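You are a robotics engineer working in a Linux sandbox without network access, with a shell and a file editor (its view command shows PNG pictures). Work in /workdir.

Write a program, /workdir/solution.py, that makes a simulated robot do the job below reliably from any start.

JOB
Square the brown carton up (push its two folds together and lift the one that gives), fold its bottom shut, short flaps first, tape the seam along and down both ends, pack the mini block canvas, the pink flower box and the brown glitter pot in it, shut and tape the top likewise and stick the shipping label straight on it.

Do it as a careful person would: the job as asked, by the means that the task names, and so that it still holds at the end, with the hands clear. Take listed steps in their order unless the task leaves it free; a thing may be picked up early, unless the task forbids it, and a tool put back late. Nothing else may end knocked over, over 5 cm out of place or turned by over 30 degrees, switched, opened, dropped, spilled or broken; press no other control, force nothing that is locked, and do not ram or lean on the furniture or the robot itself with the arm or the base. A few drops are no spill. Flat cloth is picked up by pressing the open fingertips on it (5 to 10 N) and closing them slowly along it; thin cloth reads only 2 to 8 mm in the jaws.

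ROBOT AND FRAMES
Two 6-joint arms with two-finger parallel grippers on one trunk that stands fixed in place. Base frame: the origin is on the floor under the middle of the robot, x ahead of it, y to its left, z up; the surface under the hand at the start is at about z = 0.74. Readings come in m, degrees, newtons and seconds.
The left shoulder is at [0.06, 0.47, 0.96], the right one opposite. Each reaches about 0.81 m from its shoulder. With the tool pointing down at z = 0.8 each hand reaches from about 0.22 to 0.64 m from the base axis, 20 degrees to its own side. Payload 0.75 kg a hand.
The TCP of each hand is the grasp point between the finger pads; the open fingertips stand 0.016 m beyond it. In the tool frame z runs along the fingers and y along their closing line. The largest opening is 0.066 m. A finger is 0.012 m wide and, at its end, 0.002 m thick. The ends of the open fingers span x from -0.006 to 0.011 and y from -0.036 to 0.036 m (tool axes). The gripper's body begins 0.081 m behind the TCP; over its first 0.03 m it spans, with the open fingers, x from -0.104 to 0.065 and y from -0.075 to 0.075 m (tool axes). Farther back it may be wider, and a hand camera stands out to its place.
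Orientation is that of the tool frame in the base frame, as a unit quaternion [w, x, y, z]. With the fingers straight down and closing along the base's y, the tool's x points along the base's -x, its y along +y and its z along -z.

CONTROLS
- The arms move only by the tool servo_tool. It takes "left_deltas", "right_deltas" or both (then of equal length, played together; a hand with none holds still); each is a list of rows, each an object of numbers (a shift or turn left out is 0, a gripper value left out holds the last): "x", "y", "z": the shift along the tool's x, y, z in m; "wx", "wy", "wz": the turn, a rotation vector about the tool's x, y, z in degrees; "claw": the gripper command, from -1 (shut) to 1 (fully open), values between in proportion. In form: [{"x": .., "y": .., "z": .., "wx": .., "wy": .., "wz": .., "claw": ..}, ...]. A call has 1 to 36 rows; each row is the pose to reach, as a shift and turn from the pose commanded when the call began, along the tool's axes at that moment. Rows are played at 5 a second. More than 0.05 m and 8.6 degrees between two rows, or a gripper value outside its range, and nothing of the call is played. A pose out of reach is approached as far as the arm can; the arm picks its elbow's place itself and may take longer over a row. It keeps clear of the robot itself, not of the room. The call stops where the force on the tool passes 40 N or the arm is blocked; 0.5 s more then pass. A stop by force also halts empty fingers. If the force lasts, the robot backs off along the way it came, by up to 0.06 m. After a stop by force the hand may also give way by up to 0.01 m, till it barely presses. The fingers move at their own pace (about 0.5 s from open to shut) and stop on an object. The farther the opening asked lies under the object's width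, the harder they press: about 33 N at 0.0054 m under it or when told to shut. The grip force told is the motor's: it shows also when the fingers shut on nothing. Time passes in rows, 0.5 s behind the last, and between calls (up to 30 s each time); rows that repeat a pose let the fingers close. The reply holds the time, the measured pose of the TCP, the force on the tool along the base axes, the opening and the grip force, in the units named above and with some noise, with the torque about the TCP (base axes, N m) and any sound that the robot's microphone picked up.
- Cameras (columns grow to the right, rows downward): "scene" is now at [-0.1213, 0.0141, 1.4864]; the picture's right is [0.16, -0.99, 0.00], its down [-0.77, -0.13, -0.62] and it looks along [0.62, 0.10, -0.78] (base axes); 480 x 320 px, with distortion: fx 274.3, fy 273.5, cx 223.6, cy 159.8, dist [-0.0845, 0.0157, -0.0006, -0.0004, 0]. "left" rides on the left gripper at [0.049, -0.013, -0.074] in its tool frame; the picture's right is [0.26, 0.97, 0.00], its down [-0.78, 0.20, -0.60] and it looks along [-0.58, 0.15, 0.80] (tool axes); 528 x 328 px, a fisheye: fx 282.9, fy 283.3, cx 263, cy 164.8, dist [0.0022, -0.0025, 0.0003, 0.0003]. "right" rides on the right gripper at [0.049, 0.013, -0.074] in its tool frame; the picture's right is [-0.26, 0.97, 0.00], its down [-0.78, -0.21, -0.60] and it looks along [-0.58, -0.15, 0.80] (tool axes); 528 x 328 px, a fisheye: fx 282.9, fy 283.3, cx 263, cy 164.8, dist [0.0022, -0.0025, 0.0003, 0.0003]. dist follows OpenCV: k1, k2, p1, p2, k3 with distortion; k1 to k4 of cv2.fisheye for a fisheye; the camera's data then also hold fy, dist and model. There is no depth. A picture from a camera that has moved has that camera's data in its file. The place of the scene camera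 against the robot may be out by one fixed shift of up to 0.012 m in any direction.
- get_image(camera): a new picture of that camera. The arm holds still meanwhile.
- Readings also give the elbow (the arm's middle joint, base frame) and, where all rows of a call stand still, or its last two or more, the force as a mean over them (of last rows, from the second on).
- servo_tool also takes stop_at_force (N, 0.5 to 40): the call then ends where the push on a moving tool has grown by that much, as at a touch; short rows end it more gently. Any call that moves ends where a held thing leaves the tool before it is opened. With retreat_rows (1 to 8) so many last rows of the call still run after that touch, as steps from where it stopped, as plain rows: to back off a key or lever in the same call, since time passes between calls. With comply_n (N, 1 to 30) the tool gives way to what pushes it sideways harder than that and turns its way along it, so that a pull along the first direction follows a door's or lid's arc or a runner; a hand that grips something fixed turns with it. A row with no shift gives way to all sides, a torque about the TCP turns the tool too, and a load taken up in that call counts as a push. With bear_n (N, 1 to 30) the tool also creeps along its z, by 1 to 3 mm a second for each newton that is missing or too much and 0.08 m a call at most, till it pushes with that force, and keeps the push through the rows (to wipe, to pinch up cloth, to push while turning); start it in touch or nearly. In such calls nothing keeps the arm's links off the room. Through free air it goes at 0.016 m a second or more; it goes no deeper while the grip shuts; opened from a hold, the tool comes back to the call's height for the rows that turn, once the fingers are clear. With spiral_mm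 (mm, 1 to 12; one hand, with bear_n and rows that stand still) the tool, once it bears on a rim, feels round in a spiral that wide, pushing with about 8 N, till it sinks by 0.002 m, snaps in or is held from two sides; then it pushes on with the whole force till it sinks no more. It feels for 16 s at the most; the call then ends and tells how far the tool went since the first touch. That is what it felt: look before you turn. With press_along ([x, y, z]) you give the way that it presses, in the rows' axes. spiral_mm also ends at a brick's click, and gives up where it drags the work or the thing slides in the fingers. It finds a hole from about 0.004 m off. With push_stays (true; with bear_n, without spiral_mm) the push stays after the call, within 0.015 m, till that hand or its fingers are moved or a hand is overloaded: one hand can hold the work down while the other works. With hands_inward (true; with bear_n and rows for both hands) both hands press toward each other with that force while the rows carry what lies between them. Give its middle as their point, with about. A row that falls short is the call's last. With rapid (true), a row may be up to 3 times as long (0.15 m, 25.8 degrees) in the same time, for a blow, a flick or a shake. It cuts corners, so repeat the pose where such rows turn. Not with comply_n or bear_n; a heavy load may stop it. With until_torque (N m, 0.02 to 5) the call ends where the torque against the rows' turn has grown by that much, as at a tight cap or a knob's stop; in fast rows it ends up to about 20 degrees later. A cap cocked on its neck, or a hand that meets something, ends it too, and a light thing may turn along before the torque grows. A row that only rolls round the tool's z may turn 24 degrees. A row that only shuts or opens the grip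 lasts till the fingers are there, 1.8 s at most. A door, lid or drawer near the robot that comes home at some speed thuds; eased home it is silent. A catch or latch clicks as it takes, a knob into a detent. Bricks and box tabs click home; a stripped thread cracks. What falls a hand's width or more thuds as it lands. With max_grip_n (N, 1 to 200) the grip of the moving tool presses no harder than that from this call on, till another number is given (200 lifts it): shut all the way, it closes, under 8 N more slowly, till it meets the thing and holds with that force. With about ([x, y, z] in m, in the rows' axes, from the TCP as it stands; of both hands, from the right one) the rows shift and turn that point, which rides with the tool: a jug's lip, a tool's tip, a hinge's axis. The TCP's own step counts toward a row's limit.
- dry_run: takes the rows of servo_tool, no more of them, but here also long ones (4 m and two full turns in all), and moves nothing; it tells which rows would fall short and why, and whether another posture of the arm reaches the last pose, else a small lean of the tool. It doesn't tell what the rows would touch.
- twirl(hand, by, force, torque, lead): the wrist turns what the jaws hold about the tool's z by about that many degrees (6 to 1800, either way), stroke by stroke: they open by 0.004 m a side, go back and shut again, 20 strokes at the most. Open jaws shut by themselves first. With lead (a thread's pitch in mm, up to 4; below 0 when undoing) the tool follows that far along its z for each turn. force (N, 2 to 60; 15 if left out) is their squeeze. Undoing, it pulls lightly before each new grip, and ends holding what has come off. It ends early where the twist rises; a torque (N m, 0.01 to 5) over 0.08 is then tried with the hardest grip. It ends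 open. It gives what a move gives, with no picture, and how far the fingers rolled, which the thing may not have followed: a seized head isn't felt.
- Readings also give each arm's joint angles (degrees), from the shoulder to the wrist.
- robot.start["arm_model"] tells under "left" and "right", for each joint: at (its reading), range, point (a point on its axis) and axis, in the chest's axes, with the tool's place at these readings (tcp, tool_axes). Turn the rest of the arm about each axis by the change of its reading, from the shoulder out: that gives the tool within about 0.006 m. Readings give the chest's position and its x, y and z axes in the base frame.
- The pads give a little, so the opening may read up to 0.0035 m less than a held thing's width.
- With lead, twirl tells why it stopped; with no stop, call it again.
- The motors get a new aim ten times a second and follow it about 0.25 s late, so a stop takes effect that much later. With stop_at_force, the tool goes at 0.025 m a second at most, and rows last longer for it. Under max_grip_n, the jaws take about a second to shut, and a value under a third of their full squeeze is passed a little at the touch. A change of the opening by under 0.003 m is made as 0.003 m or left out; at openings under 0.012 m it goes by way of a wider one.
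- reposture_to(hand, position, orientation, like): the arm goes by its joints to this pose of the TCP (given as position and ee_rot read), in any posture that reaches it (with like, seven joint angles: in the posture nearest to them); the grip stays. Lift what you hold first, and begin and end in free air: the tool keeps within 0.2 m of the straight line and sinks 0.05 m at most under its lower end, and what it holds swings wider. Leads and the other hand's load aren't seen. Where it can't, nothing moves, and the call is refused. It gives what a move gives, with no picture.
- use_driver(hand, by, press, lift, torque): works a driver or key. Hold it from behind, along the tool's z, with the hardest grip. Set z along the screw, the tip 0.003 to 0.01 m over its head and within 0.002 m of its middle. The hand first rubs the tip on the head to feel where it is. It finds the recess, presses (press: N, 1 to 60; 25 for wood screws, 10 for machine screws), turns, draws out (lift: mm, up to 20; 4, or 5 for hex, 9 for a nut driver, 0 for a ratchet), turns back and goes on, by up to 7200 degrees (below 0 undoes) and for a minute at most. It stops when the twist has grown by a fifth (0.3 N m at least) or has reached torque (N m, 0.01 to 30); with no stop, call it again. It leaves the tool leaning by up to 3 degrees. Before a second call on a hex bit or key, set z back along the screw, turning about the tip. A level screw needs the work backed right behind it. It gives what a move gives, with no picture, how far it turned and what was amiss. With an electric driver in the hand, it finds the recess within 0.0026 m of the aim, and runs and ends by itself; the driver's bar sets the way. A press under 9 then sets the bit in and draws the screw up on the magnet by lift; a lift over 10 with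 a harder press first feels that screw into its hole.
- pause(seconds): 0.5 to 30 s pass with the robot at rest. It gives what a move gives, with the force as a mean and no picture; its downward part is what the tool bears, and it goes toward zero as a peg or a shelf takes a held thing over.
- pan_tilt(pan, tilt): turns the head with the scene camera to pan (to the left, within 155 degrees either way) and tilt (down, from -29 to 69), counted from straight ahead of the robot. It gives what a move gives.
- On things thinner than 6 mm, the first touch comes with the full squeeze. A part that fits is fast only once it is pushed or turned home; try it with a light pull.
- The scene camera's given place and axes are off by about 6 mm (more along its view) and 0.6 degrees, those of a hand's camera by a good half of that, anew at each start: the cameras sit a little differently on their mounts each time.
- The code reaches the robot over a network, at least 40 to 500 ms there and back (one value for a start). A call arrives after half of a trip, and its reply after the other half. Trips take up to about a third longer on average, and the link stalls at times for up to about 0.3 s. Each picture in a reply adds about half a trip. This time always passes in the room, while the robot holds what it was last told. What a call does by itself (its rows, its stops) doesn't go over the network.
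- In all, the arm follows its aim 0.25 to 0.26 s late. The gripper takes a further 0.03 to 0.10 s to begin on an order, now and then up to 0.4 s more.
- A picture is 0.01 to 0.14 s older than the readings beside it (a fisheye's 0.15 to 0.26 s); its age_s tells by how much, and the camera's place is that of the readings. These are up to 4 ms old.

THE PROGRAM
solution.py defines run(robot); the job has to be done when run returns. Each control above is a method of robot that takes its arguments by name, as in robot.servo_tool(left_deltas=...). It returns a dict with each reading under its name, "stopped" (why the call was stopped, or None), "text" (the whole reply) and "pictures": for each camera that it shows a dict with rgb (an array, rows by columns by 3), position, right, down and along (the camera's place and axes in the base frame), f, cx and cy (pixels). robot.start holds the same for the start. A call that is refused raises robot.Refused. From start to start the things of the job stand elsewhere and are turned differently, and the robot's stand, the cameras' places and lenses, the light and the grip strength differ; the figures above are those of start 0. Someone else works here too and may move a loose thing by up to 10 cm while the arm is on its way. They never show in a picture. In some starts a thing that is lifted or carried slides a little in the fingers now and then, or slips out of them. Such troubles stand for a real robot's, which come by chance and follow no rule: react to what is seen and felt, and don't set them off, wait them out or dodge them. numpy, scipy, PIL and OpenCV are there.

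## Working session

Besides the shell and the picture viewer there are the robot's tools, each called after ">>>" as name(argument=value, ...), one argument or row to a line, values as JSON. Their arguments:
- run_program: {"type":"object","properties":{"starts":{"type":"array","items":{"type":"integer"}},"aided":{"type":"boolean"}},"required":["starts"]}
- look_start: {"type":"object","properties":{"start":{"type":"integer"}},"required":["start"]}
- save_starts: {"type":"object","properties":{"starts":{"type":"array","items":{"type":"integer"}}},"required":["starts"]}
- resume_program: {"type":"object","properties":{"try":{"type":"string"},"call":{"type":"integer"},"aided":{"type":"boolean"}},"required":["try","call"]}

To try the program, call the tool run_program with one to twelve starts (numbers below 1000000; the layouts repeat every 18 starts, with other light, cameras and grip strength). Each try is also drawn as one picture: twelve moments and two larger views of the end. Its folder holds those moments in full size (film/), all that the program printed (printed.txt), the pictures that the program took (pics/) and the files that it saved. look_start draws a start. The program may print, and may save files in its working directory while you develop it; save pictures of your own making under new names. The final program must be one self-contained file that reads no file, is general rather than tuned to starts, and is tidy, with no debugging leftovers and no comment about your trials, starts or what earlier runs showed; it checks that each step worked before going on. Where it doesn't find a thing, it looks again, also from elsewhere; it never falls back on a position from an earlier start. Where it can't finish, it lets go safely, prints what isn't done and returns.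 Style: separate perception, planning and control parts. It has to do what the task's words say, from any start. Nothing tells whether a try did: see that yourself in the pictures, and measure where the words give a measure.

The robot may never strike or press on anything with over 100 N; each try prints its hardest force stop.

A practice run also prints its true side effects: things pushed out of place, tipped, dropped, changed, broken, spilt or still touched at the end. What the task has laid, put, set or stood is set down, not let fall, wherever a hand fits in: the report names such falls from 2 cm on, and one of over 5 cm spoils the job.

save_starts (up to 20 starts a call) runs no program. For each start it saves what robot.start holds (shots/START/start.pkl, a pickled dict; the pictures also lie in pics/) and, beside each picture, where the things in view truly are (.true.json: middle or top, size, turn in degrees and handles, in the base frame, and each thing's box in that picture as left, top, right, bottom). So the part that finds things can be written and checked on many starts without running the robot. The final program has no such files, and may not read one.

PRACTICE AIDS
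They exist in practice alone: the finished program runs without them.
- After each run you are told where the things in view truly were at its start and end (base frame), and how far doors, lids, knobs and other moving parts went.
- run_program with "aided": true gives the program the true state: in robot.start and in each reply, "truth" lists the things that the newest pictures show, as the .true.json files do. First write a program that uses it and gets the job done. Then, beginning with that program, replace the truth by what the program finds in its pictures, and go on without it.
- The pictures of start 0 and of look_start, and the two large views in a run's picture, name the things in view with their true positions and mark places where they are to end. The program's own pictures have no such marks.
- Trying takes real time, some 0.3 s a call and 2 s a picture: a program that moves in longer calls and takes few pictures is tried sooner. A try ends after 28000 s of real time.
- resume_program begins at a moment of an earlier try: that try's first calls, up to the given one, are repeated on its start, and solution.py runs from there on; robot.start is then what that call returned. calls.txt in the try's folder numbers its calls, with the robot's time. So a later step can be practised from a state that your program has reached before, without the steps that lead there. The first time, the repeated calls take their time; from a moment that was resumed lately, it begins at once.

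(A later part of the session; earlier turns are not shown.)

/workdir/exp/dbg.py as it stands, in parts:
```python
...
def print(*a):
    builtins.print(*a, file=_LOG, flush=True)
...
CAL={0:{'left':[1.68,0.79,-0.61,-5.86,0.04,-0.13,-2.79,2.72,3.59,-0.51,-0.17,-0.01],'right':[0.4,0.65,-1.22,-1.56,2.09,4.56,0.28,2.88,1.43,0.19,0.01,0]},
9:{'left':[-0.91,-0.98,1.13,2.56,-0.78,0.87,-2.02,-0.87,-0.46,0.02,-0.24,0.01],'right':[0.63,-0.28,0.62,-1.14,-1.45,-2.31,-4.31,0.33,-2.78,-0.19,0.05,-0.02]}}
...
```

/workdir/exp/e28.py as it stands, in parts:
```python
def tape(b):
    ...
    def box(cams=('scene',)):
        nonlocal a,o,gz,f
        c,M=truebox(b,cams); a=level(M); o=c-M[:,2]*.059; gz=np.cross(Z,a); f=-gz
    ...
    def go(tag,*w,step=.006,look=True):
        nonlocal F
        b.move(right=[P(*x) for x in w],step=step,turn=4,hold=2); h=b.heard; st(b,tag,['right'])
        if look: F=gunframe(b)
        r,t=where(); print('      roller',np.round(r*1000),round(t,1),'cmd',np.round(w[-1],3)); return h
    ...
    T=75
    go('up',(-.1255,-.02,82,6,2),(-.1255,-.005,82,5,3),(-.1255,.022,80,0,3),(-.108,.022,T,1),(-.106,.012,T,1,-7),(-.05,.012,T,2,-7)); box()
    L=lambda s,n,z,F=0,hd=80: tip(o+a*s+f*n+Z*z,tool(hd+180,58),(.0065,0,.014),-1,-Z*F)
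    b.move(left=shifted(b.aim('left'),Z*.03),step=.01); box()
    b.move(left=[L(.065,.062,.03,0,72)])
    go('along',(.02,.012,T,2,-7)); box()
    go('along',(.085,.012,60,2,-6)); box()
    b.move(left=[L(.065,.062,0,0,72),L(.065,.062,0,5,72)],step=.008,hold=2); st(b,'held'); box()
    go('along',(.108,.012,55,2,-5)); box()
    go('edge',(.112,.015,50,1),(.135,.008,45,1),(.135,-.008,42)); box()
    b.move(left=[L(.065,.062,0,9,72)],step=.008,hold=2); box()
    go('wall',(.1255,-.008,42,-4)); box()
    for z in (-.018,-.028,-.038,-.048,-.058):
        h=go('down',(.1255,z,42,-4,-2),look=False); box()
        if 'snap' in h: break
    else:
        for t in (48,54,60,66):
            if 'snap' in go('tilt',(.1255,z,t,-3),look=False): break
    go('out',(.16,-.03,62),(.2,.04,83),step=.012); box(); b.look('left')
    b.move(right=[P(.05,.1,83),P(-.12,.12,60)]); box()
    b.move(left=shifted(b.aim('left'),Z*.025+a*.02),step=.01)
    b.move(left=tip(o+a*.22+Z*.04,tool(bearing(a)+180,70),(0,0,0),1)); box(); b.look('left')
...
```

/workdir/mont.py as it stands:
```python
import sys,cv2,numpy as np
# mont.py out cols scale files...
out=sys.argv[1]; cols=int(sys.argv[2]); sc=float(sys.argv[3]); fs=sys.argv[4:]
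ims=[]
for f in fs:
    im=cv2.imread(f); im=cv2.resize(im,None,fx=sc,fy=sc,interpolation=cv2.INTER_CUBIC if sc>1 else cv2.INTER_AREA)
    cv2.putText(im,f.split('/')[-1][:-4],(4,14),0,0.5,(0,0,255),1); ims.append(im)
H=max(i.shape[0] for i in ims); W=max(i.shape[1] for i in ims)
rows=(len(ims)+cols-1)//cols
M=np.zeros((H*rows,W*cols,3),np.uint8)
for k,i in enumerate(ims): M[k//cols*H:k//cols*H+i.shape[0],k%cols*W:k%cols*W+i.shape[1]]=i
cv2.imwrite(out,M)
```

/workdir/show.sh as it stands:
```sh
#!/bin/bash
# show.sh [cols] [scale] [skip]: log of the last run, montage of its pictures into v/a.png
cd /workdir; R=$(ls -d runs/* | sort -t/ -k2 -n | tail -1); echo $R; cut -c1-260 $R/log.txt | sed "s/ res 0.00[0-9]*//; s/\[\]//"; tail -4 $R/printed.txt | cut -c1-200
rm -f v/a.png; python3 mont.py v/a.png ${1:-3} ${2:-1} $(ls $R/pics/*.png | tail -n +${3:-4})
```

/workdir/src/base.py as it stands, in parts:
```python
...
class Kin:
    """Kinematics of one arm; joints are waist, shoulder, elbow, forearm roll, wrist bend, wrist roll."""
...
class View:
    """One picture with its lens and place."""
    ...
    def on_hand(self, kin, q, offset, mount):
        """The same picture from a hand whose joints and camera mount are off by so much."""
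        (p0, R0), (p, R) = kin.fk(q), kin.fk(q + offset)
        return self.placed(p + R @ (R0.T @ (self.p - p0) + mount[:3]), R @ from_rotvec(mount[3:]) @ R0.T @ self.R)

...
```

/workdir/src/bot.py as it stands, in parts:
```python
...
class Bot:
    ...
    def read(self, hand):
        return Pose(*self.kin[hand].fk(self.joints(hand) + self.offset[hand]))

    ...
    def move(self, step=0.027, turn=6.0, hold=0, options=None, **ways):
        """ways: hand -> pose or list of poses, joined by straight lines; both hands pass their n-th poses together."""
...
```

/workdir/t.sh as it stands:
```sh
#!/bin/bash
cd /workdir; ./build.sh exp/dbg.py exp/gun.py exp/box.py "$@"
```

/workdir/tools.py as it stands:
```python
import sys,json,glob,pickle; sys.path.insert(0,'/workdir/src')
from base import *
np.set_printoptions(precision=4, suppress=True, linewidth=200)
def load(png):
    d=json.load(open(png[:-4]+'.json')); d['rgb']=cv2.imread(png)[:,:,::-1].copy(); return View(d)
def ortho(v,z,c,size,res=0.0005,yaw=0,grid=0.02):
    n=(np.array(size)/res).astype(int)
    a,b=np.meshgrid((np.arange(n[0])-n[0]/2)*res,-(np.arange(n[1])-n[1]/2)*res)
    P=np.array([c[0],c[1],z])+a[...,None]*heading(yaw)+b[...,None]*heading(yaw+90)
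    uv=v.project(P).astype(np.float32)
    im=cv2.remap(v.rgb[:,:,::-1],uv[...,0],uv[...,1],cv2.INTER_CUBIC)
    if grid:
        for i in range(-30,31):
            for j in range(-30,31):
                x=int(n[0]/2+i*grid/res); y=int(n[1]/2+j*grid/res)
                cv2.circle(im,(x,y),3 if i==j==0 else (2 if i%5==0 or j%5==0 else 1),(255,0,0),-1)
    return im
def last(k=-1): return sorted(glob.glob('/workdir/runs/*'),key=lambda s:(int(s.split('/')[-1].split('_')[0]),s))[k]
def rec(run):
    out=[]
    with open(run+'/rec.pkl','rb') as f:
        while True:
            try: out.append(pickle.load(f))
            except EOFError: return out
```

```bash
cd /workdir && ./show.sh 4 1 1 | sed 's/lBf=.*rw=[0-9]*//'
```

```text
runs/056_start9
[lift] t=147.5 n=6 | r p[ 0.423 -0.541  0.86 ] e[ 1. -6. -1.] r[-0.5  0.   0.3] F[ 1.9 -0.1 -9.6] g0.0217 
   in hand [-1.  2. -2.]
    box [ 0.377 -0.183  0.876] a [-0.292  0.957  0.002] u [-0.001  0.002 -1.   ]  bBf=91 bw=91 fBf=91 ftf=1  
   gun lean 34.3 tcp [-47. -18. -11.]
[front] t=158.8 n=12 | r p[ 0.433 -0.331  1.079] e[-1. -1.  3.] r[ 0.5 -0.8  0.2] F[-0.3  2.5  0.2] g0.0217 
   gun lean 34.4 tcp [-47. -17. -11.]
      roller [-150.   -2.  -47.] 82.3 cmd [-0.15 -0.05 82.  ]
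[touch] t=161.6 n=14 | r p[ 0.426 -0.303  1.077] e[-1.  4.  1.] r[ 1.9 -0.2  0.2] F[-3.3 -9.2 -5.9] g0.0219 heard: rip
   gun lean 34.7 tcp [-47. -20. -10.]
      roller [-119.   -4.  -48.] 83.7 cmd [-0.126 -0.05  82.     6.   ]
[up] t=170.0 n=17 | r p[ 0.396 -0.21   1.136] e[-0.  0.  0.] r[-1.  -0.8  1. ] F[-2.7 -5.7  3.4] g0.0216 heard: rip, rip, rip
   gun lean 34.5 tcp [-48. -19. -11.]
      roller [-53.  -1.  11.] 73.9 cmd [-0.05   0.012 75.     2.    -7.   ]
    box [ 0.377 -0.183  0.876] a [-0.292  0.957  0.002] u [-0.001  0.002 -1.   ]  bBf=91 bw=91 fBf=91 ftf=1  
    box [ 0.377 -0.183  0.876] a [-0.292  0.957  0.002] u [-0.001  0.002 -1.   ]  bBf=91 bw=91 fBf=91 ftf=1  
[along] t=178.4 n=23 | r p[ 0.375 -0.142  1.137] e[-1.  1. -1.] r[-0.3 -0.4  0.9] F[-2.2 -7.5  2.2] g0.0216 heard: rip, rip
   gun lean 34.2 tcp [-48. -19. -10.]
      roller [20.  0. 11.] 74.6 cmd [ 0.02   0.012 75.     2.    -7.   ]
    box [ 0.377 -0.183  0.876] a [-0.292  0.957  0.002] u [-0.001  0.002 -1.   ]  bBf=91 bw=91 fBf=91 ftf=1  
[along] t=184.0 n=26 | r p[ 0.341 -0.034  1.124] e[-2.  1. -3.] r[ 0.1 -0.4  1. ] F[ -1.5 -11.9  -1.4] g0.0216 heard: rip, rip, rip, rip
   gun lean 34.0 tcp [-48. -20. -10.]
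      roller [85. -0. 10.] 60.0 cmd [ 0.085  0.012 60.     2.    -6.   ]
    box [ 0.377 -0.183  0.876] a [-0.292  0.957  0.002] u [-0.001  0.002 -1.   ]  bBf=91 bw=91 fBf=91 ftf=1  
[held] t=186.9 n=29 | l p[ 0.423 -0.093  0.952] e[3. 1. 4.] r[-0.4  0.1 -0.7] F[10.3 -9.5 17.9] g0.0 | r p[ 0.341 -0.034  1.123] e[-2.  1. -3.] r[ 0.  -0.4  0.9] F[ -1.5 -11.1   0.2] g0.0216 
    box [ 0.377 -0.183  0.876] a [-0.292  0.957  0.002] u [-0.001  0.002 -1.   ]  bBf=91 bw=91 fBf=91 ftf=1  
[along] t=189.7 n=31 | r p[0.329 0.003 1.117] e[-2.  0. -2.] r[ 0.1 -0.2  1.2] F[ -1.5 -13.3   0. ] g0.0216 heard: rip
   gun lean 34.1 tcp [-48. -20. -10.]
      roller [109.  -0.   9.] 55.0 cmd [ 0.108  0.012 55.     2.    -5.   ]
    box [ 0.377 -0.183  0.876] a [-0.292  0.957  0.002] u [-0.001  0.002 -1.   ]  bBf=91 bw=91 fBf=91 ftf=1  
[edge] t=194.3 n=34 | r p[0.312 0.06  1.074] e[-1. -3. -2.] r[ 0.6 -0.1 -0.2] F[ -2.4 -22.7  -7.7] g0.0216 
   gun lean 33.7 tcp [-51. -19. -11.]
      roller [133.   3. -13.] 42.6 cmd [ 0.135 -0.008 42.   ]
    box [ 0.377 -0.183  0.876] a [-0.292  0.957  0.002] u [-0.001  0.002 -1.   ]  bBf=91 bw=91 fBf=91 ftf=1  
    box [ 0.377 -0.183  0.876] a [-0.292  0.957  0.002] u [-0.001  0.002 -1.   ]  bBf=91 bw=91 fBf=91 ftf=1  
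[wall] t=198.2 n=39 | r p[0.319 0.047 1.076] e[ 3. -7. -3.] r[-1.6  0.2 -0.7] F[ 2.9 30.4 -0.3] g0.0219 
   gun lean 33.6 tcp [-52. -14. -11.]
      roller [116.   3. -12.] 40.6 cmd [ 0.126 -0.008 42.    -4.   ]
    box [ 0.377 -0.183  0.876] a [-0.292  0.957  0.002] u [-0.001  0.002 -1.   ]  bBf=91 bw=91 fBf=91 ftf=1  
[down] t=200.2 n=42 | r p[0.319 0.045 1.068] e[ 2. -8. -5.] r[-1.5  0.1 -1.2] F[ 3.2 30.2 -2.2] g0.0222 
      roller [114.   4. -20.] 40.6 cmd [ 0.126 -0.018 42.    -4.    -2.   ]
    box [ 0.377 -0.183  0.876] a [-0.292  0.957  0.002] u [-0.001  0.002 -1.   ]  bBf=91 bw=91 fBf=91 ftf=1  
[down] t=202.0 n=44 | r p[0.319 0.045 1.057] e[ 2. -8. -6.] r[-1.4  0.1 -1. ] F[ 1.7 28.7 -3.2] g0.0222 
      roller [114.   4. -31.] 40.7 cmd [ 0.126 -0.028 42.    -4.    -2.   ]
    box [ 0.377 -0.183  0.876] a [-0.292  0.957  0.001] u [-0.001  0.    -1.   ]  bBf=91 bw=91 fBf=91 ftf=1  
[down] t=203.8 n=46 | r p[0.32  0.043 1.047] e[ 3. -9. -6.] r[-1.4  0.2 -1.2] F[ 3.1 28.6 -3.3] g0.0223 
      roller [112.   4. -41.] 40.7 cmd [ 0.126 -0.038 42.    -4.    -2.   ]
    box [ 0.377 -0.183  0.876] a [-0.293  0.956  0.001] u [-0.002  0.    -1.   ]  bBf=91 bw=91 fBf=91 ftf=1  
[down] t=205.5 n=48 | r p[0.32  0.043 1.04 ] e[  3. -10.  -3.] r[-1.2  0.2 -1.1] F[ 1.2 23.4 -3.2] g0.0223 
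      roller [113.   3. -49.] 40.9 cmd [ 0.126 -0.048 42.    -4.    -2.   ]
    box [ 0.377 -0.183  0.876] a [-0.293  0.956  0.001] u [-0.002  0.    -1.   ]  bBf=91 bw=91 fBf=91 ftf=1  
[down] t=207.3 n=50 | r p[0.322 0.043 1.032] e[  5. -10.  -1.] r[-0.8  0.1 -1.4] F[ 1. 13. -2.] g0.0223 
      roller [113.   2. -57.] 41.3 cmd [ 0.126 -0.058 42.    -4.    -2.   ]
    box [ 0.377 -0.183  0.876] a [-0.293  0.956  0.001] u [-0.002  0.    -1.   ]  bBf=91 bw=91 fBf=91 ftf=1  
[tilt] t=209.4 n=52 | r p[0.323 0.03  1.043] e[ 1. -7. -1.] r[-1.6 -0.4 -0.2] F[ 2.7 24.4 -2.6] g0.0223 
      roller [114.   2. -56.] 46.4 cmd [ 0.126 -0.058 48.    -3.   ]
[tilt] t=211.3 n=53 | r p[0.325 0.014 1.056] e[-2. -5.  2.] r[-1.2 -0.7  0.1] F[ 1.1 22.  -1.9] g0.0222 
      roller [117.   2. -54.] 52.7 cmd [ 0.126 -0.058 54.    -3.   ]
[tilt] t=213.3 n=54 | r p[ 0.329 -0.001  1.066] e[-4. -3.  5.] r[-0.5 -1.   0.4] F[ 1.2 20.6 -0.9] g0.0222 
      roller [122.   1. -53.] 59.2 cmd [ 0.126 -0.058 60.    -3.   ]
[tilt] t=215.2 n=55 | r p[ 0.333 -0.02   1.075] e[-5. -2.  8.] r[ 0.3 -1.4  0.6] F[ 0.7 19.1  2.1] g0.0223 
      roller [125.   0. -50.] 65.9 cmd [ 0.126 -0.058 66.    -3.   ]
[out] t=218.7 n=56 | r p[ 0.333 -0.004  1.167] e[ 0. -3. -3.] r[ 0.1 -0.   0.3] F[ 3.  14.2 -0.5] g0.0223 heard: snap
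   gun lean 34.3 tcp [-52. -12. -11.]
      roller [199.  -2.  37.] 83.1 cmd [ 0.2   0.04 83.  ]
    box [ 0.377 -0.183  0.876] a [-0.293  0.956  0.002] u [-0.002  0.002 -1.   ]  bBf=91 bw=91 fBf=91 ftf=1  
    box [ 0.377 -0.183  0.876] a [-0.288  0.958  0.   ] u [ 0.  0. -1.]  bBf=91 btf=1 bw=91 fBf=91 ftf=1 lBf=98 ltf=-0 lw=89 
    box [ 0.377 -0.183  0.876] a [-0.288  0.958  0.   ] u [ 0.  0. -1.]  bBf=91 btf=1 bw=91 fBf=91 ftf=1 lBf=98 ltf=-0 lw=89 
```

```bash
cd /workdir && ls runs/056_start9/pics | grep png | tr '\n' ' '; python3 - <<'E'
import glob,cv2,numpy as np
fs=sorted(glob.glob('runs/056_start9/pics/*scene.png'))
sel=[fs[i] for i in (7,8,10,12,15,16,17)]
ims=[cv2.resize(cv2.imread(f)[40:210,150:330],None,fx=2.2,fy=2.2,interpolation=cv2.INTER_CUBIC) for f in sel]
l=sorted(glob.glob('runs/056_start9/pics/*left.png'))[-1]
ims.append(cv2.resize(cv2.imread(l)[:, 90:440],ims[0].shape[1::-1]))
cv2.imwrite('v/a.png',np.vstack([np.hstack(ims[:4]),np.hstack(ims[4:])]))
print(sel)
E
```

```text
094_right.png 100_right.png 101_scene.png 105_right.png 107_right.png 109_right.png 113_right.png 114_scene.png 116_scene.png 119_right.png 120_scene.png 122_right.png 123_scene.png 125_scene.png 127_right.png 128_scene.png 130_right.png 131_scene.png 133_scene.png 135_right.png 136_scene.png 138_scene.png 140_scene.png 142_scene.png 144_scene.png 146_scene.png 153_right.png 154_scene.png 155_left.png 157_scene.png 160_scene.png 161_left.png ['runs/056_start9/pics/131_scene.png', 'runs/056_start9/pics/133_scene.png', 'runs/056_start9/pics/138_scene.png', 'runs/056_start9/pics/142_scene.png', 'runs/056_start9/pics/154_scene.png', 'runs/056_start9/pics/157_scene.png', 'runs/056_start9/pics/160_scene.png']
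```

View /workdir/v/a.png

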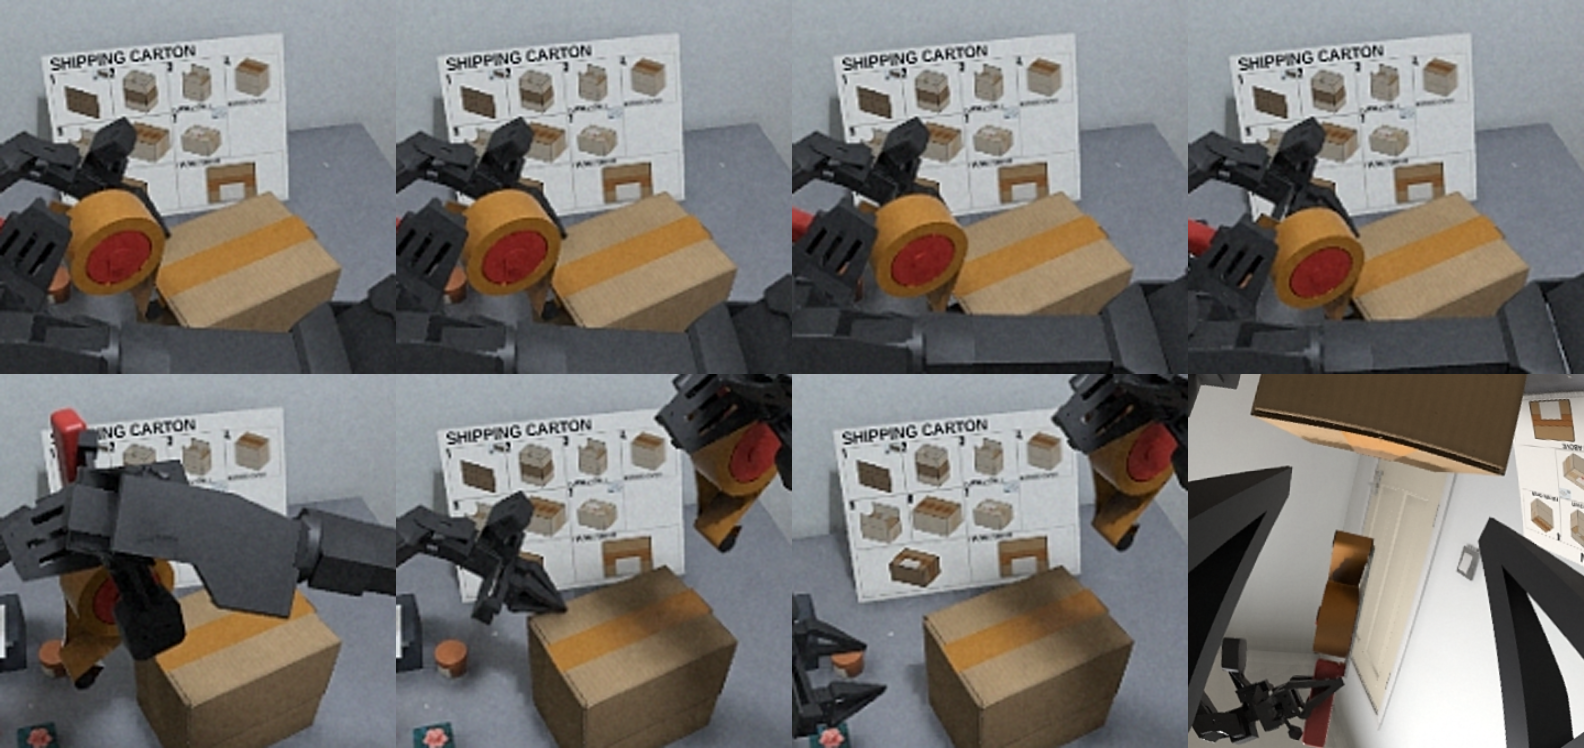

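```bash
cd /workdir && python3 - <<'E'
from tools import *
v=load('runs/056_start9/pics/160_scene.png')
a=ortho(v,.9345,(.377,-.183),(.30,.22),res=.0003,yaw=106.8+180,grid=.01)
l=cv2.imread('runs/056_start9/pics/161_left.png')[0:140,120:440]; l=cv2.resize(l,(1000,437),interpolation=cv2.INTER_CUBIC)
cv2.imwrite('v/a.png',np.vstack([a,l]))
E
```

```text
(no output)
```

View /workdir/v/a.png

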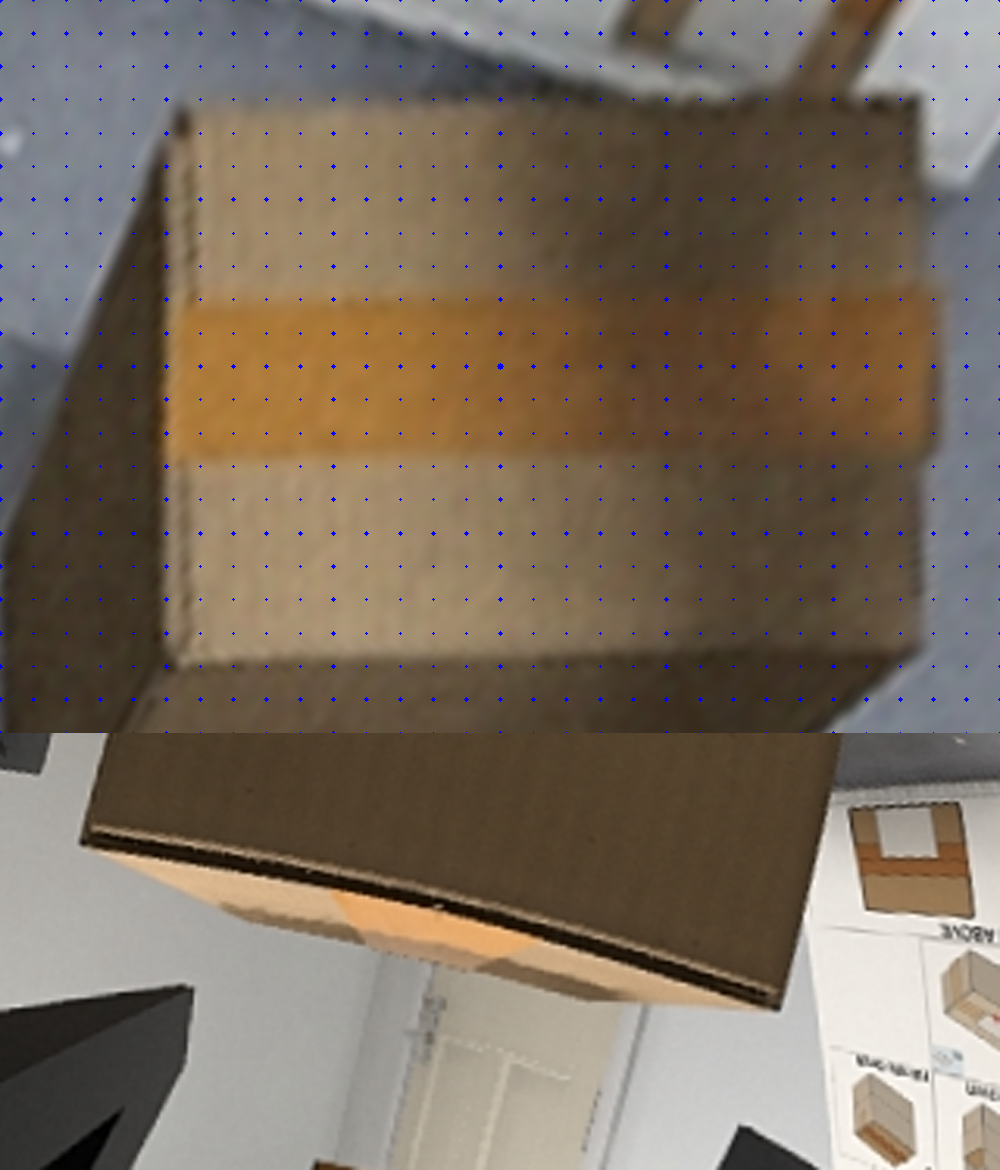

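```bash
cd /workdir && python3 - <<'E'
s=open('exp/e28.py').read()
i=s.index("    go('along',(.108"); j=s.index("    go('out'")
s=s[:i]+"""    b.move(left=[L(.065,.062,0,10,72)],step=.008,hold=2); box()
    go('along',(.108,.012,52,2,-5)); box()
    go('edge',(.116,.012,48,1,-4),(.124,.006,45,-1,-3),(.1255,-.004,42,-3,-2)); box()
    for Fa in (5,7,9):
        h=go('wall',(.1255,-.010,42,-Fa,-1)); box()
        if 'rip' in h: break
    for z in (-.018,-.028,-.038,-.048,-.058):
        h=go('down',(.1255,z,42,-Fa,-2),look=False); box()
        if 'snap' in h: break
    else:
        for t in (48,54,60,66,72):
            if 'snap' in go('tilt',(.1255,z,t,-3),look=False): break
    for x in (.15,.16,.17,.18,.19):
        if 'snap' in go('off',(x,z,66),look=False): break
"""+s[j:].replace("go('out',(.16,-.03,62),(.2,.04,83),step=.012)","go('out',(.2,.04,83),step=.012)")
open('exp/e28.py','w').write(s)
E
./t.sh exp/e28.py; python3 sim.py runs/053_start9 32 2>&1 | tail -1
```

```text
ok 97 s
```

>>> resume_program(
  try="053_start9",
  call=69,
  aided=true,
)

```text
start 9: the program ran to its end; ended at 239 s after 71 calls; force stops 0; side effects: tape gun is still touched; picture: runs/057_start9/film.png
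truly, at the start (base frame, m): brown carton middle [0.435, -0.09, 0.742], turned -90.0 degrees; mini block canvas middle [0.35, 0.1, 0.757], turned -87.0 degrees; brown carton inside top [0.385, -0.09, 0.823], turned -90.0 degrees; pink flower box middle [0.408, 0.21, 0.757], turned -159.0 degrees; brown glitter pot middle [0.517, 0.065, 0.76], turned 143.0 degrees; shipping label middle [0.545, 0.175, 0.815], turned -90.0 degrees; label feeder middle [0.571, 0.175, 0.777], turned -90.0 degrees; brown carton left bottom flap middle [0.343, -0.06, 0.748], turned to 0.0 degrees (shut 90.0, open 0.0); brown carton back bottom flap middle [0.339, -0.25, 0.751], turned to 0.0 degrees (shut 90.0, open 0.0); brown carton front bottom flap middle [0.339, -0.09, 0.742], turned to 0.0 degrees (shut 90.0, open 0.0); brown carton left wall middle [0.435, -0.06, 0.748], turned to 2.0 degrees (shut 90.0, open 0.0); brown carton back wall middle [0.435, -0.25, 0.751], turned to 178.0 degrees (shut 90.0, open 0.0); brown carton left top flap middle [0.527, -0.06, 0.748], turned to 0.0 degrees (shut 90.0, open 0.0); brown carton front top flap middle [0.531, -0.09, 0.742], turned to 0.0 degrees (shut 90.0, open 0.0); brown carton back top flap middle [0.531, -0.25, 0.751], turned to 0.0 degrees (shut 90.0, open 0.0)
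truly, at the end (base frame, m): brown carton middle [0.297, -0.207, 0.876], turned -73.0 degrees; mini block canvas middle [0.35, 0.1, 0.757], turned -87.0 degrees; brown carton inside top [0.375, -0.182, 0.926], turned -73.0 degrees; pink flower box middle [0.408, 0.21, 0.757], turned -159.0 degrees; brown glitter pot middle [0.517, 0.065, 0.76], turned 143.0 degrees; shipping label middle [0.545, 0.175, 0.815], turned -90.0 degrees; red tape gun middle [0.403, -0.278, 1.2], turned -74.0 degrees; brown carton left wall middle [0.343, -0.077, 0.876], turned to 89.0 degrees (shut 90.0, open 0.0); brown carton left bottom flap middle [0.354, -0.115, 0.922], turned to 98.3 degrees (shut 90.0, open 0.0); brown carton left top flap middle [0.343, -0.077, 0.784], turned to -0.0 degrees (shut 90.0, open 0.0); brown carton front bottom flap middle [0.336, -0.195, 0.932], turned to 90.7 degrees (shut 90.0, open 0.0); brown carton back bottom flap middle [0.415, -0.173, 0.932], turned to 90.7 degrees (shut 90.0, open 0.0); brown carton back wall middle [0.454, -0.161, 0.876], turned to 91.0 degrees (shut 90.0, open 0.0); brown carton right bottom flap middle [0.398, -0.252, 0.921], turned to 100.1 degrees (shut 90.0, open 0.0); brown carton back top flap middle [0.454, -0.161, 0.78], turned to 0.2 degrees (shut 90.0, open 0.0); brown carton front top flap middle [0.299, -0.206, 0.78], turned to 2.2 degrees (shut 90.0, open 0.0)
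truly, parts that move: brown carton left bottom flap turns from 90 (shut) to 0 (open) degrees: 0 at the start, 0 to 98.3 on the way, 98.3 at the end; brown carton back bottom flap turns from 90 (shut) to 0 (open) degrees: 0 at the start, 0 to 90.8 on the way, 90.7 at the end; brown carton front bottom flap turns from 90 (shut) to 0 (open) degrees: 0 at the start, 0 to 90.7 on the way, 90.7 at the end; brown carton left wall turns from 90 (shut) to 0 (open) degrees: 2 at the start, 2 to 89 on the way, 89 at the end; brown carton back wall turns from 90 (shut) to 0 (open) degrees: 178 at the start, 91 to 178 on the way, 91 at the end; brown carton left top flap turns from 90 (shut) to 0 (open) degrees: 0 at the start, 0 to 0 on the way, -0 at the end; brown carton front top flap turns from 90 (shut) to 0 (open) degrees: 0 at the start, 0 to 3.6 on the way, 2.2 at the end; brown carton back top flap turns from 90 (shut) to 0 (open) degrees: 0 at the start, 0 to 0.2 on the way, 0.2 at the end
```

```bash
cd /workdir && ./show.sh 4 1 1 | sed 's/lBf=.*rw=[0-9]*//; s/ u \[.*//' | awk '!(/box/ && $0==p){print} /box/{p=$0}'
```

```text
runs/057_start9
[lift] t=147.5 n=6 | r p[ 0.423 -0.539  0.859] e[ 1. -4. -1.] r[-0.4  0.2  0.5] F[ 2.1  0.5 -9.7] g0.0217 
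   in hand [-2.  2. -2.]
    box [ 0.377 -0.183  0.876] a [-0.292  0.957  0.002]
   gun lean 34.8 tcp [-47. -17. -10.]
[front] t=158.7 n=12 | r p[ 0.432 -0.332  1.078] e[-1. -2.  3.] r[ 0.5 -0.8  0.2] F[-0.7  2.1  0.2] g0.0217 
   gun lean 34.7 tcp [-47. -18. -10.]
      roller [-151.   -1.  -48.] 82.2 cmd [-0.15 -0.05 82.  ]
[touch] t=161.5 n=14 | r p[ 0.425 -0.303  1.077] e[-1.  4.  2.] r[ 1.9 -0.4  0.4] F[-3.9 -7.6 -6. ] g0.0219 heard: rip
   gun lean 34.7 tcp [-47. -20. -10.]
      roller [-118.   -4.  -47.] 83.7 cmd [-0.126 -0.05  82.     6.   ]
[up] t=170.0 n=17 | r p[ 0.396 -0.212  1.136] e[-0. -1.  1.] r[-1.  -0.7  1.1] F[-2.9 -4.2  3.9] g0.0216 heard: rip, rip, rip
   gun lean 34.6 tcp [-48. -19. -10.]
      roller [-55.  -0.  11.] 73.8 cmd [-0.05   0.012 75.     2.    -7.   ]
[along] t=178.6 n=23 | r p[ 0.375 -0.142  1.137] e[-1.  2. -1.] r[-0.  -0.2  1. ] F[-2.2 -7.8  2.1] g0.0216 heard: rip, rip
   gun lean 34.2 tcp [-48. -19. -10.]
      roller [21.  0. 11.] 74.9 cmd [ 0.02   0.012 75.     2.    -7.   ]
[along] t=184.3 n=26 | r p[ 0.34  -0.034  1.124] e[-2.  1. -2.] r[ 0.4 -0.3  0.8] F[ -1.1 -10.8   0.6] g0.0216 heard: rip, rip, rip, rip
   gun lean 34.3 tcp [-49. -20. -10.]
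      roller [87. -1. 10.] 60.3 cmd [ 0.085  0.012 60.     2.    -6.   ]
[held] t=187.2 n=29 | l p[ 0.424 -0.094  0.952] e[3. 0. 4.] r[-0.4  0.1 -0.9] F[ 2.6 -1.8 15.4] g0.0 | r p[ 0.34  -0.033  1.124] e[-2.  1. -2.] r[ 0.2 -0.3  0.8] F[ -1.1 -10.3   1. ] g0.0216 
[along] t=192.1 n=33 | r p[0.325 0.011 1.112] e[-3.  0. -3.] r[ 0.3 -0.4  0.7] F[ -1.8 -14.6  -1.9] g0.0216 heard: rip
   gun lean 33.4 tcp [-49. -19. -10.]
      roller [110.   4.   9.] 52.2 cmd [ 0.108  0.012 52.     2.    -5.   ]
    box [ 0.377 -0.183  0.876] a [-0.292  0.957  0.001]
[edge] t=196.2 n=36 | r p[0.32  0.045 1.084] e[ 4. -9.  3.] r[-4.1 -0.3  0.4] F[ -2.2 -17.8  -3.2] g0.0216 
   gun lean 33.4 tcp [-49. -20.  -9.]
      roller [104.  -1.   8.] 37.9 cmd [ 0.126 -0.004 42.    -3.    -2.   ]
    box [ 0.377 -0.183  0.876] a [-0.293  0.956  0.002]
[wall] t=198.2 n=39 | r p[0.324 0.042 1.081] e[  9. -13.   6.] r[-5.6 -0.5 -0.2] F[0.8 2.5 4.8] g0.0216 heard: rip
   gun lean 33.2 tcp [-49. -19. -10.]
      roller [97. -1.  8.] 36.5 cmd [ 0.126 -0.01  42.    -5.    -1.   ]
    box [ 0.377 -0.183  0.876] a [-0.293  0.956  0.001]
[down] t=200.2 n=42 | r p[0.324 0.04  1.076] e[  9. -14.   8.] r[-6.9 -0.5  0.1] F[ 3.7 23.6  5.6] g0.0217 
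      roller [93. -1.  5.] 35.2 cmd [ 0.126 -0.018 42.    -5.    -2.   ]
[down] t=202.1 n=44 | r p[0.324 0.04  1.066] e[  9. -15.   9.] r[-7.6 -0.5  0.5] F[ 3.4 22.9  6.1] g0.0222 
      roller [90. -1. -2.] 34.6 cmd [ 0.126 -0.028 42.    -5.    -2.   ]
[down] t=203.8 n=46 | r p[0.324 0.039 1.059] e[  9. -16.  11.] r[-8.3 -0.5  0.9] F[ 1.7 19.7  5. ] g0.0228 heard: rip
      roller [88. -1. -8.] 34.0 cmd [ 0.126 -0.038 42.    -5.    -2.   ]
[down] t=205.6 n=48 | r p[0.325 0.038 1.053] e[ 11. -16.  16.] r[-8.5 -0.6  0.8] F[ 1.8 10.8  7.3] g0.0232 
      roller [ 86.  -2. -13.] 33.7 cmd [ 0.126 -0.048 42.    -5.    -2.   ]
[down] t=207.4 n=50 | r p[0.327 0.04  1.038] e[ 12. -15.  11.] r[-10.1  -0.2   1.2] F[ 0.  -0.3  6.3] g0.0246 
      roller [ 84.  -4. -24.] 32.3 cmd [ 0.126 -0.058 42.    -5.    -2.   ]
[tilt] t=209.6 n=52 | r p[0.331 0.025 1.054] e[ 11. -14.  15.] r[-9.1 -1.3  2. ] F[ 3.6 17.3  6.8] g0.0249 heard: rip
      roller [ 85.  -7. -24.] 38.9 cmd [ 0.126 -0.058 48.    -3.   ]
[tilt] t=211.5 n=53 | r p[0.334 0.009 1.069] e[  9. -12.  20.] r[-9.2 -2.1  2.8] F[ 2.  15.9  8.4] g0.025 
      roller [ 84.  -8. -22.] 44.7 cmd [ 0.126 -0.058 54.    -3.   ]
[tilt] t=213.4 n=54 | r p[ 0.34  -0.007  1.08 ] e[  9. -12.  23.] r[-9.4 -3.4  3.5] F[ 2.7 14.2  9.8] g0.0253 
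      roller [ 81. -12. -21.] 50.1 cmd [ 0.126 -0.058 60.    -3.   ]
[tilt] t=215.3 n=55 | r p[ 0.346 -0.028  1.089] e[ 11. -13.  26.] r[-9.6 -4.1  4.3] F[ 3.1 11.3 12.9] g0.026 heard: rip
      roller [ 76. -14. -21.] 55.7 cmd [ 0.126 -0.058 66.    -3.   ]
[tilt] t=217.2 n=56 | r p[ 0.351 -0.045  1.097] e[ 10. -13.  30.] r[-9.8 -5.2  5.3] F[ 2.  10.2 15.7] g0.0267 heard: rip
      roller [ 75. -17. -19.] 61.3 cmd [ 0.126 -0.058 72.    -3.   ]
[off] t=219.9 n=57 | r p[0.337 0.001 1.082] e[ 8. -9. 19.] r[-7.8 -3.6  3.9] F[ -0.2 -11.4   7.7] g0.0285 heard: rip
      roller [112. -13. -30.] 57.6 cmd [ 0.15  -0.058 66.   ]
[off] t=221.4 n=58 | r p[0.334 0.011 1.082] e[ 8. -8. 19.] r[-7.8 -3.5  3.9] F[ -1.  -12.3   7.1] g0.0285 
      roller [122. -13. -30.] 57.6 cmd [ 0.16  -0.058 66.   ]
[off] t=222.9 n=59 | r p[0.332 0.02  1.082] e[ 9. -9. 19.] r[-7.7 -3.5  3.8] F[ -1.2 -13.2   7.3] g0.0285 
      roller [132. -14. -30.] 57.7 cmd [ 0.17  -0.058 66.   ]
[off] t=224.4 n=60 | r p[0.329 0.029 1.083] e[ 9. -9. 20.] r[-7.4 -3.6  3.6] F[  0.3 -13.8   6.2] g0.0285 
      roller [143. -14. -30.] 58.0 cmd [ 0.18  -0.058 66.   ]
[off] t=225.9 n=61 | r p[0.326 0.039 1.083] e[ 9. -9. 20.] r[-7.4 -3.5  3.5] F[ -1.3 -13.9   5.9] g0.0285 
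      roller [153. -13. -30.] 58.0 cmd [ 0.19  -0.058 66.   ]
[out] t=229.0 n=62 | r p[ 0.333 -0.     1.164] e[ 2. -3. -3.] r[-0.1  0.   0.1] F[ 0.2  4.6 -7.6] g0.0222 heard: snap
   gun lean 34.3 tcp [-56. -11. -12.]
      roller [203.  -3.  29.] 82.9 cmd [ 0.2   0.04 83.  ]
    box [ 0.376 -0.184  0.876] a [-0.291  0.957  0.002]
    box [ 0.375 -0.184  0.876] a [-0.285  0.959  0.   ]
```

```bash
cd /workdir && python3 - <<'E'
import glob,cv2,numpy as np
fs=sorted(glob.glob('runs/057_start9/pics/*scene.png'))
sel=[fs[i] for i in (8,9,10,11,13,15,-1)]
ims=[cv2.resize(cv2.imread(f)[70:200,150:290],None,fx=2.8,fy=2.8,interpolation=cv2.INTER_CUBIC) for f in sel]
l=sorted(glob.glob('runs/057_start9/pics/*left.png'))[-1]
ims.append(cv2.resize(cv2.imread(l)[:, 90:440],ims[0].shape[1::-1]))
cv2.imwrite('v/a.png',np.vstack([np.hstack(ims[:4]),np.hstack(ims[4:])]))
print(sel)
E
```

```text
['runs/057_start9/pics/133_scene.png', 'runs/057_start9/pics/136_scene.png', 'runs/057_start9/pics/138_scene.png', 'runs/057_start9/pics/140_scene.png', 'runs/057_start9/pics/144_scene.png', 'runs/057_start9/pics/160_scene.png', 'runs/057_start9/pics/166_scene.png']
```

View /workdir/v/a.png

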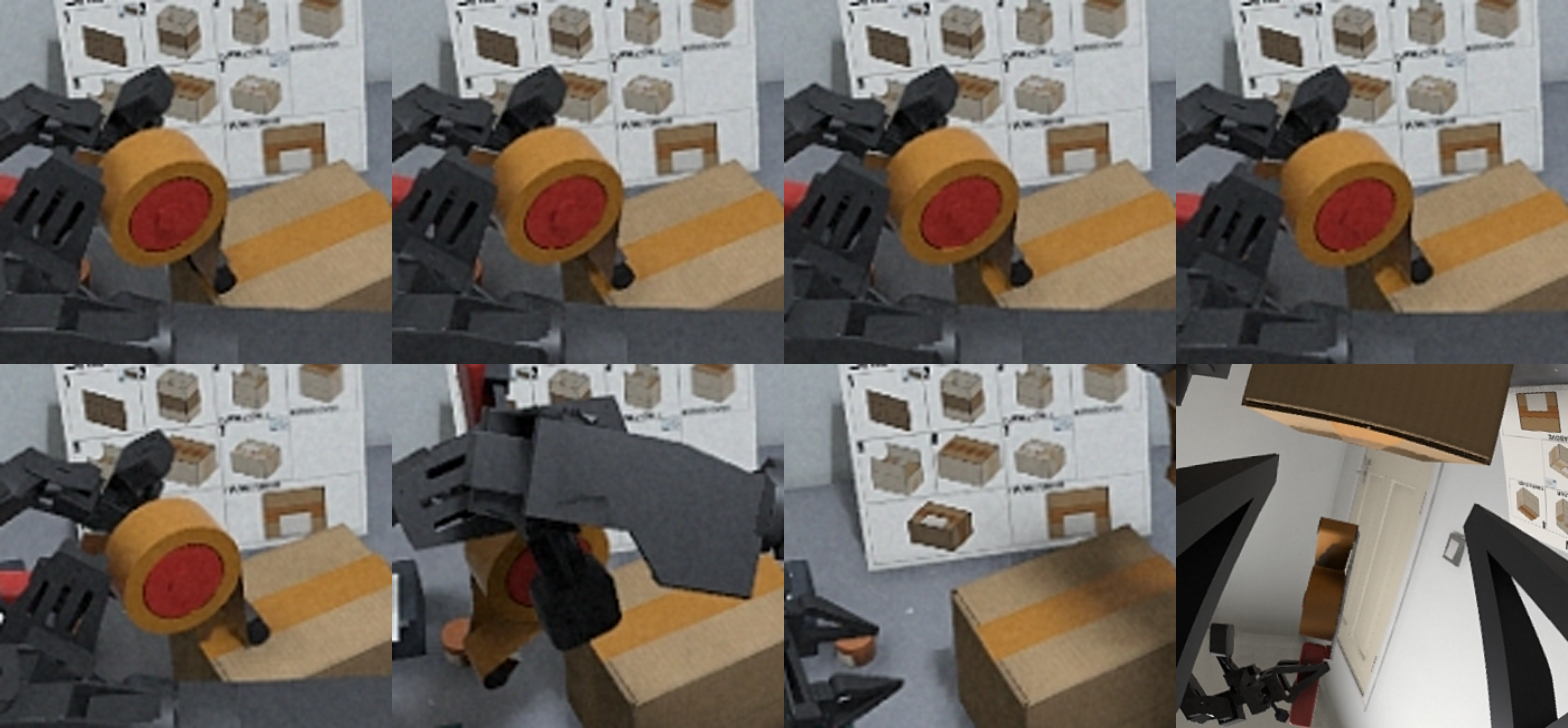

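```bash
cd /workdir && python3 - <<'E'
s=open('exp/e28.py').read()
s=s.replace("go('edge',(.116,.012,48,1,-4),(.124,.006,45,-1,-3),(.1255,-.004,42,-3,-2)); box()","go('edge',(.112,.013,50,2,-1),(.135,.008,45,1),(.135,-.012,42)); box()")
s=s.replace("(.1255,-.010,42,-Fa,-1)","(.1255,-.014,42,-Fa,0)")
s=s.replace("""        h=go('wall',(.1255,-.014,42,-Fa,0)); box()
""","""        h=go('wall',(.1255,-.014,42,-Fa,0))+go('wall2',(.1255,-.03,42,-Fa,-2),look=False); box()
""").replace("for z in (-.018,-.028,-.038,-.048,-.058):","for z in (-.04,-.05,-.06):")
open('exp/e28.py','w').write(s)
E
./t.sh exp/e28.py; python3 sim.py runs/053_start9 32 2>&1 | tail -1
```

```text
ok 100 s
```

>>> resume_program(
  try="053_start9",
  call=69,
  aided=true,
)

```text
start 9: the program crashed; ended at 193 s after 35 calls; force stops 0; side effects: order carton back bottom is still touched; tape gun is still touched; picture: runs/058_start9/film.png
truly, at the start (base frame, m): brown carton middle [0.435, -0.09, 0.742], turned -90.0 degrees; mini block canvas middle [0.35, 0.1, 0.757], turned -87.0 degrees; brown carton inside top [0.385, -0.09, 0.823], turned -90.0 degrees; pink flower box middle [0.408, 0.21, 0.757], turned -159.0 degrees; brown glitter pot middle [0.517, 0.065, 0.76], turned 143.0 degrees; shipping label middle [0.545, 0.175, 0.815], turned -90.0 degrees; label feeder middle [0.571, 0.175, 0.777], turned -90.0 degrees; brown carton left bottom flap middle [0.343, -0.06, 0.748], turned to 0.0 degrees (shut 90.0, open 0.0); brown carton back bottom flap middle [0.339, -0.25, 0.751], turned to 0.0 degrees (shut 90.0, open 0.0); brown carton front bottom flap middle [0.339, -0.09, 0.742], turned to 0.0 degrees (shut 90.0, open 0.0); brown carton left wall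 middle [0.435, -0.06, 0.748], turned to 2.0 degrees (shut 90.0, open 0.0); brown carton back wall middle [0.435, -0.25, 0.751], turned to 178.0 degrees (shut 90.0, open 0.0); brown carton left top flap middle [0.527, -0.06, 0.748], turned to 0.0 degrees (shut 90.0, open 0.0); brown carton front top flap middle [0.531, -0.09, 0.742], turned to 0.0 degrees (shut 90.0, open 0.0); brown carton back top flap middle [0.531, -0.25, 0.751], turned to 0.0 degrees (shut 90.0, open 0.0)
truly, at the end (base frame, m): brown carton middle [0.298, -0.206, 0.876], turned -73.0 degrees; mini block canvas middle [0.35, 0.1, 0.757], turned -87.0 degrees; brown carton inside top [0.377, -0.182, 0.926], turned -73.0 degrees; pink flower box middle [0.408, 0.21, 0.757], turned -159.0 degrees; shipping label middle [0.545, 0.175, 0.815], turned -90.0 degrees; brown carton left bottom flap middle [0.355, -0.115, 0.922], turned to 99.2 degrees (shut 90.0, open 0.0); red tape gun middle [0.33, -0.036, 1.087], turned -72.0 degrees; brown carton back bottom flap middle [0.417, -0.172, 0.932], turned to 90.6 degrees (shut 90.0, open 0.0); brown carton back wall middle [0.456, -0.16, 0.876], turned to 91.0 degrees (shut 90.0, open 0.0); brown carton left wall middle [0.344, -0.076, 0.876], turned to 89.0 degrees (shut 90.0, open 0.0); brown carton front bottom flap middle [0.337, -0.194, 0.932], turned to 90.7 degrees (shut 90.0, open 0.0); brown carton right bottom flap middle [0.399, -0.251, 0.923], turned to 97.1 degrees (shut 90.0, open 0.0); brown carton left top flap middle [0.344, -0.076, 0.784], turned to -0.0 degrees (shut 90.0, open 0.0); brown carton right wall middle [0.41, -0.29, 0.876], turned to 89.0 degrees (shut 90.0, open 0.0); brown carton front top flap middle [0.299, -0.206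, 0.78], turned to 1.4 degrees (shut 90.0, open 0.0); brown carton right top flap middle [0.41, -0.29, 0.784], turned to 0.0 degrees (shut 90.0, open 0.0)
truly, parts that move: brown carton left bottom flap turns from 90 (shut) to 0 (open) degrees: 0 at the start, 0 to 99.2 on the way, 99.2 at the end; brown carton back bottom flap turns from 90 (shut) to 0 (open) degrees: 0 at the start, 0 to 90.6 on the way, 90.6 at the end; brown carton front bottom flap turns from 90 (shut) to 0 (open) degrees: 0 at the start, 0 to 90.7 on the way, 90.7 at the end; brown carton left wall turns from 90 (shut) to 0 (open) degrees: 2 at the start, 2 to 89 on the way, 89 at the end; brown carton back wall turns from 90 (shut) to 0 (open) degrees: 178 at the start, 91 to 178 on the way, 91 at the end; brown carton left top flap turns from 90 (shut) to 0 (open) degrees: 0 at the start, 0 to 0 on the way, -0 at the end; brown carton front top flap turns from 90 (shut) to 0 (open) degrees: 0 at the start, 0 to 1.5 on the way, 1.4 at the end; brown carton back top flap turns from 90 (shut) to 0 (open) degrees: 0 at the start, 0 to 0 on the way, 0 at the end
Traceback (most recent call last):
  File "solution.py", line 688, in run
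    takegun(b); tape(b)
                ~~~~^^^
  File "solution.py", line 670, in tape
    go('edge',(.112,.013,50,2,-1),(.135,.008,45,1),(.135,-.012,42)); box()
    ~~^^^^^^^^^^^^^^^^^^^^^^^^^^^^^^^^^^^^^^^^^^^^^^^^^^^^^^^^^^^^^
  File "solution.py", line 654, in go
    b.move(right=[P(*x) for x in w],step=step,turn=4,hold=2); h=b.heard; st(b,tag,['right'])
    ~~~~~~^^^^^^^^^^^^^^^^^^^^^^^^^^^^^^^^^^^^^^^^^^^^^^^^^^
  File "solution.py", line 340, in move
    q = {h: self.solve(h, between(w[k - 1], w[k], u), last[h]) for h, w in ways.items()}
            ~~~~~~~~~~^^^^^^^^^^^^^^^^^^^^^^^^^^^^^^^^^^^^^^^^
  File "solution.py", line 326, in solve
    raise Unreachable(f"the {hand} hand does not reach {np.round(pose[0], 3)} (joints {np.round(q)})")
<run_path>.Unreachable: the right hand does not reach [0.311 0.048 1.101] (joints [  82.   51.   21.  -66.  101. -155.])
```

```bash
cd /workdir && ./show.sh 4 1 1 | sed 's/lBf=.*rw=[0-9]*//; s/ u \[.*//' | awk '!(/box/ && $0==p){print} /box/{p=$0}' | sed -n '/edge/,$p'
```

```text
(no output)
```

```bash
cd /workdir && ls runs/058_start9/pics | grep png | tr '\n' ' '; python3 - <<'E'
from tools import *
exec(open('exp/dbg.py').read().split('class Rec')[1].split('CAL=')[1].split('def mkbot')[0].join(['CAL=','']))
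R=rec('runs/058_start9'); now={}
ims=[]
for n,k,o in R:
    if n=='note': continue
    now.update(o)
    if n=='get_image' and k['camera']=='right' and len(ims)<3:
        v=View(o['pictures']['right']); x=np.array(CAL[9]['right']); q=np.array(now['right_joint angles'])[[0,1,3,4,5,6]]
        v=v.on_hand(Kin('right'),q,x[:6],np.r_[x[6:9]/1000,np.radians(x[9:])])
        ims.append(cv2.resize(v.rgb[:,:,::-1],None,fx=1.5,fy=1.5,interpolation=cv2.INTER_CUBIC))
s=load('runs/058_start9/pics/'+sorted(p for p in __import__('os').listdir('runs/058_start9/pics') if 'scene.png' in p)[-1])
ims.append(cv2.resize(s.rgb[60:224,130:394,::-1],ims[0].shape[1::-1],interpolation=cv2.INTER_CUBIC))
cv2.imwrite('v/a.png',np.vstack([np.hstack(ims[:2]),np.hstack(ims[2:])]))
E
```

```text
094_right.png 100_right.png 101_scene.png 105_right.png 107_right.png 109_right.png 113_right.png 114_scene.png 116_scene.png 119_right.png 120_scene.png 122_right.png 123_scene.png 125_scene.png 127_scene.png 129_right.png 130_scene.png 
```

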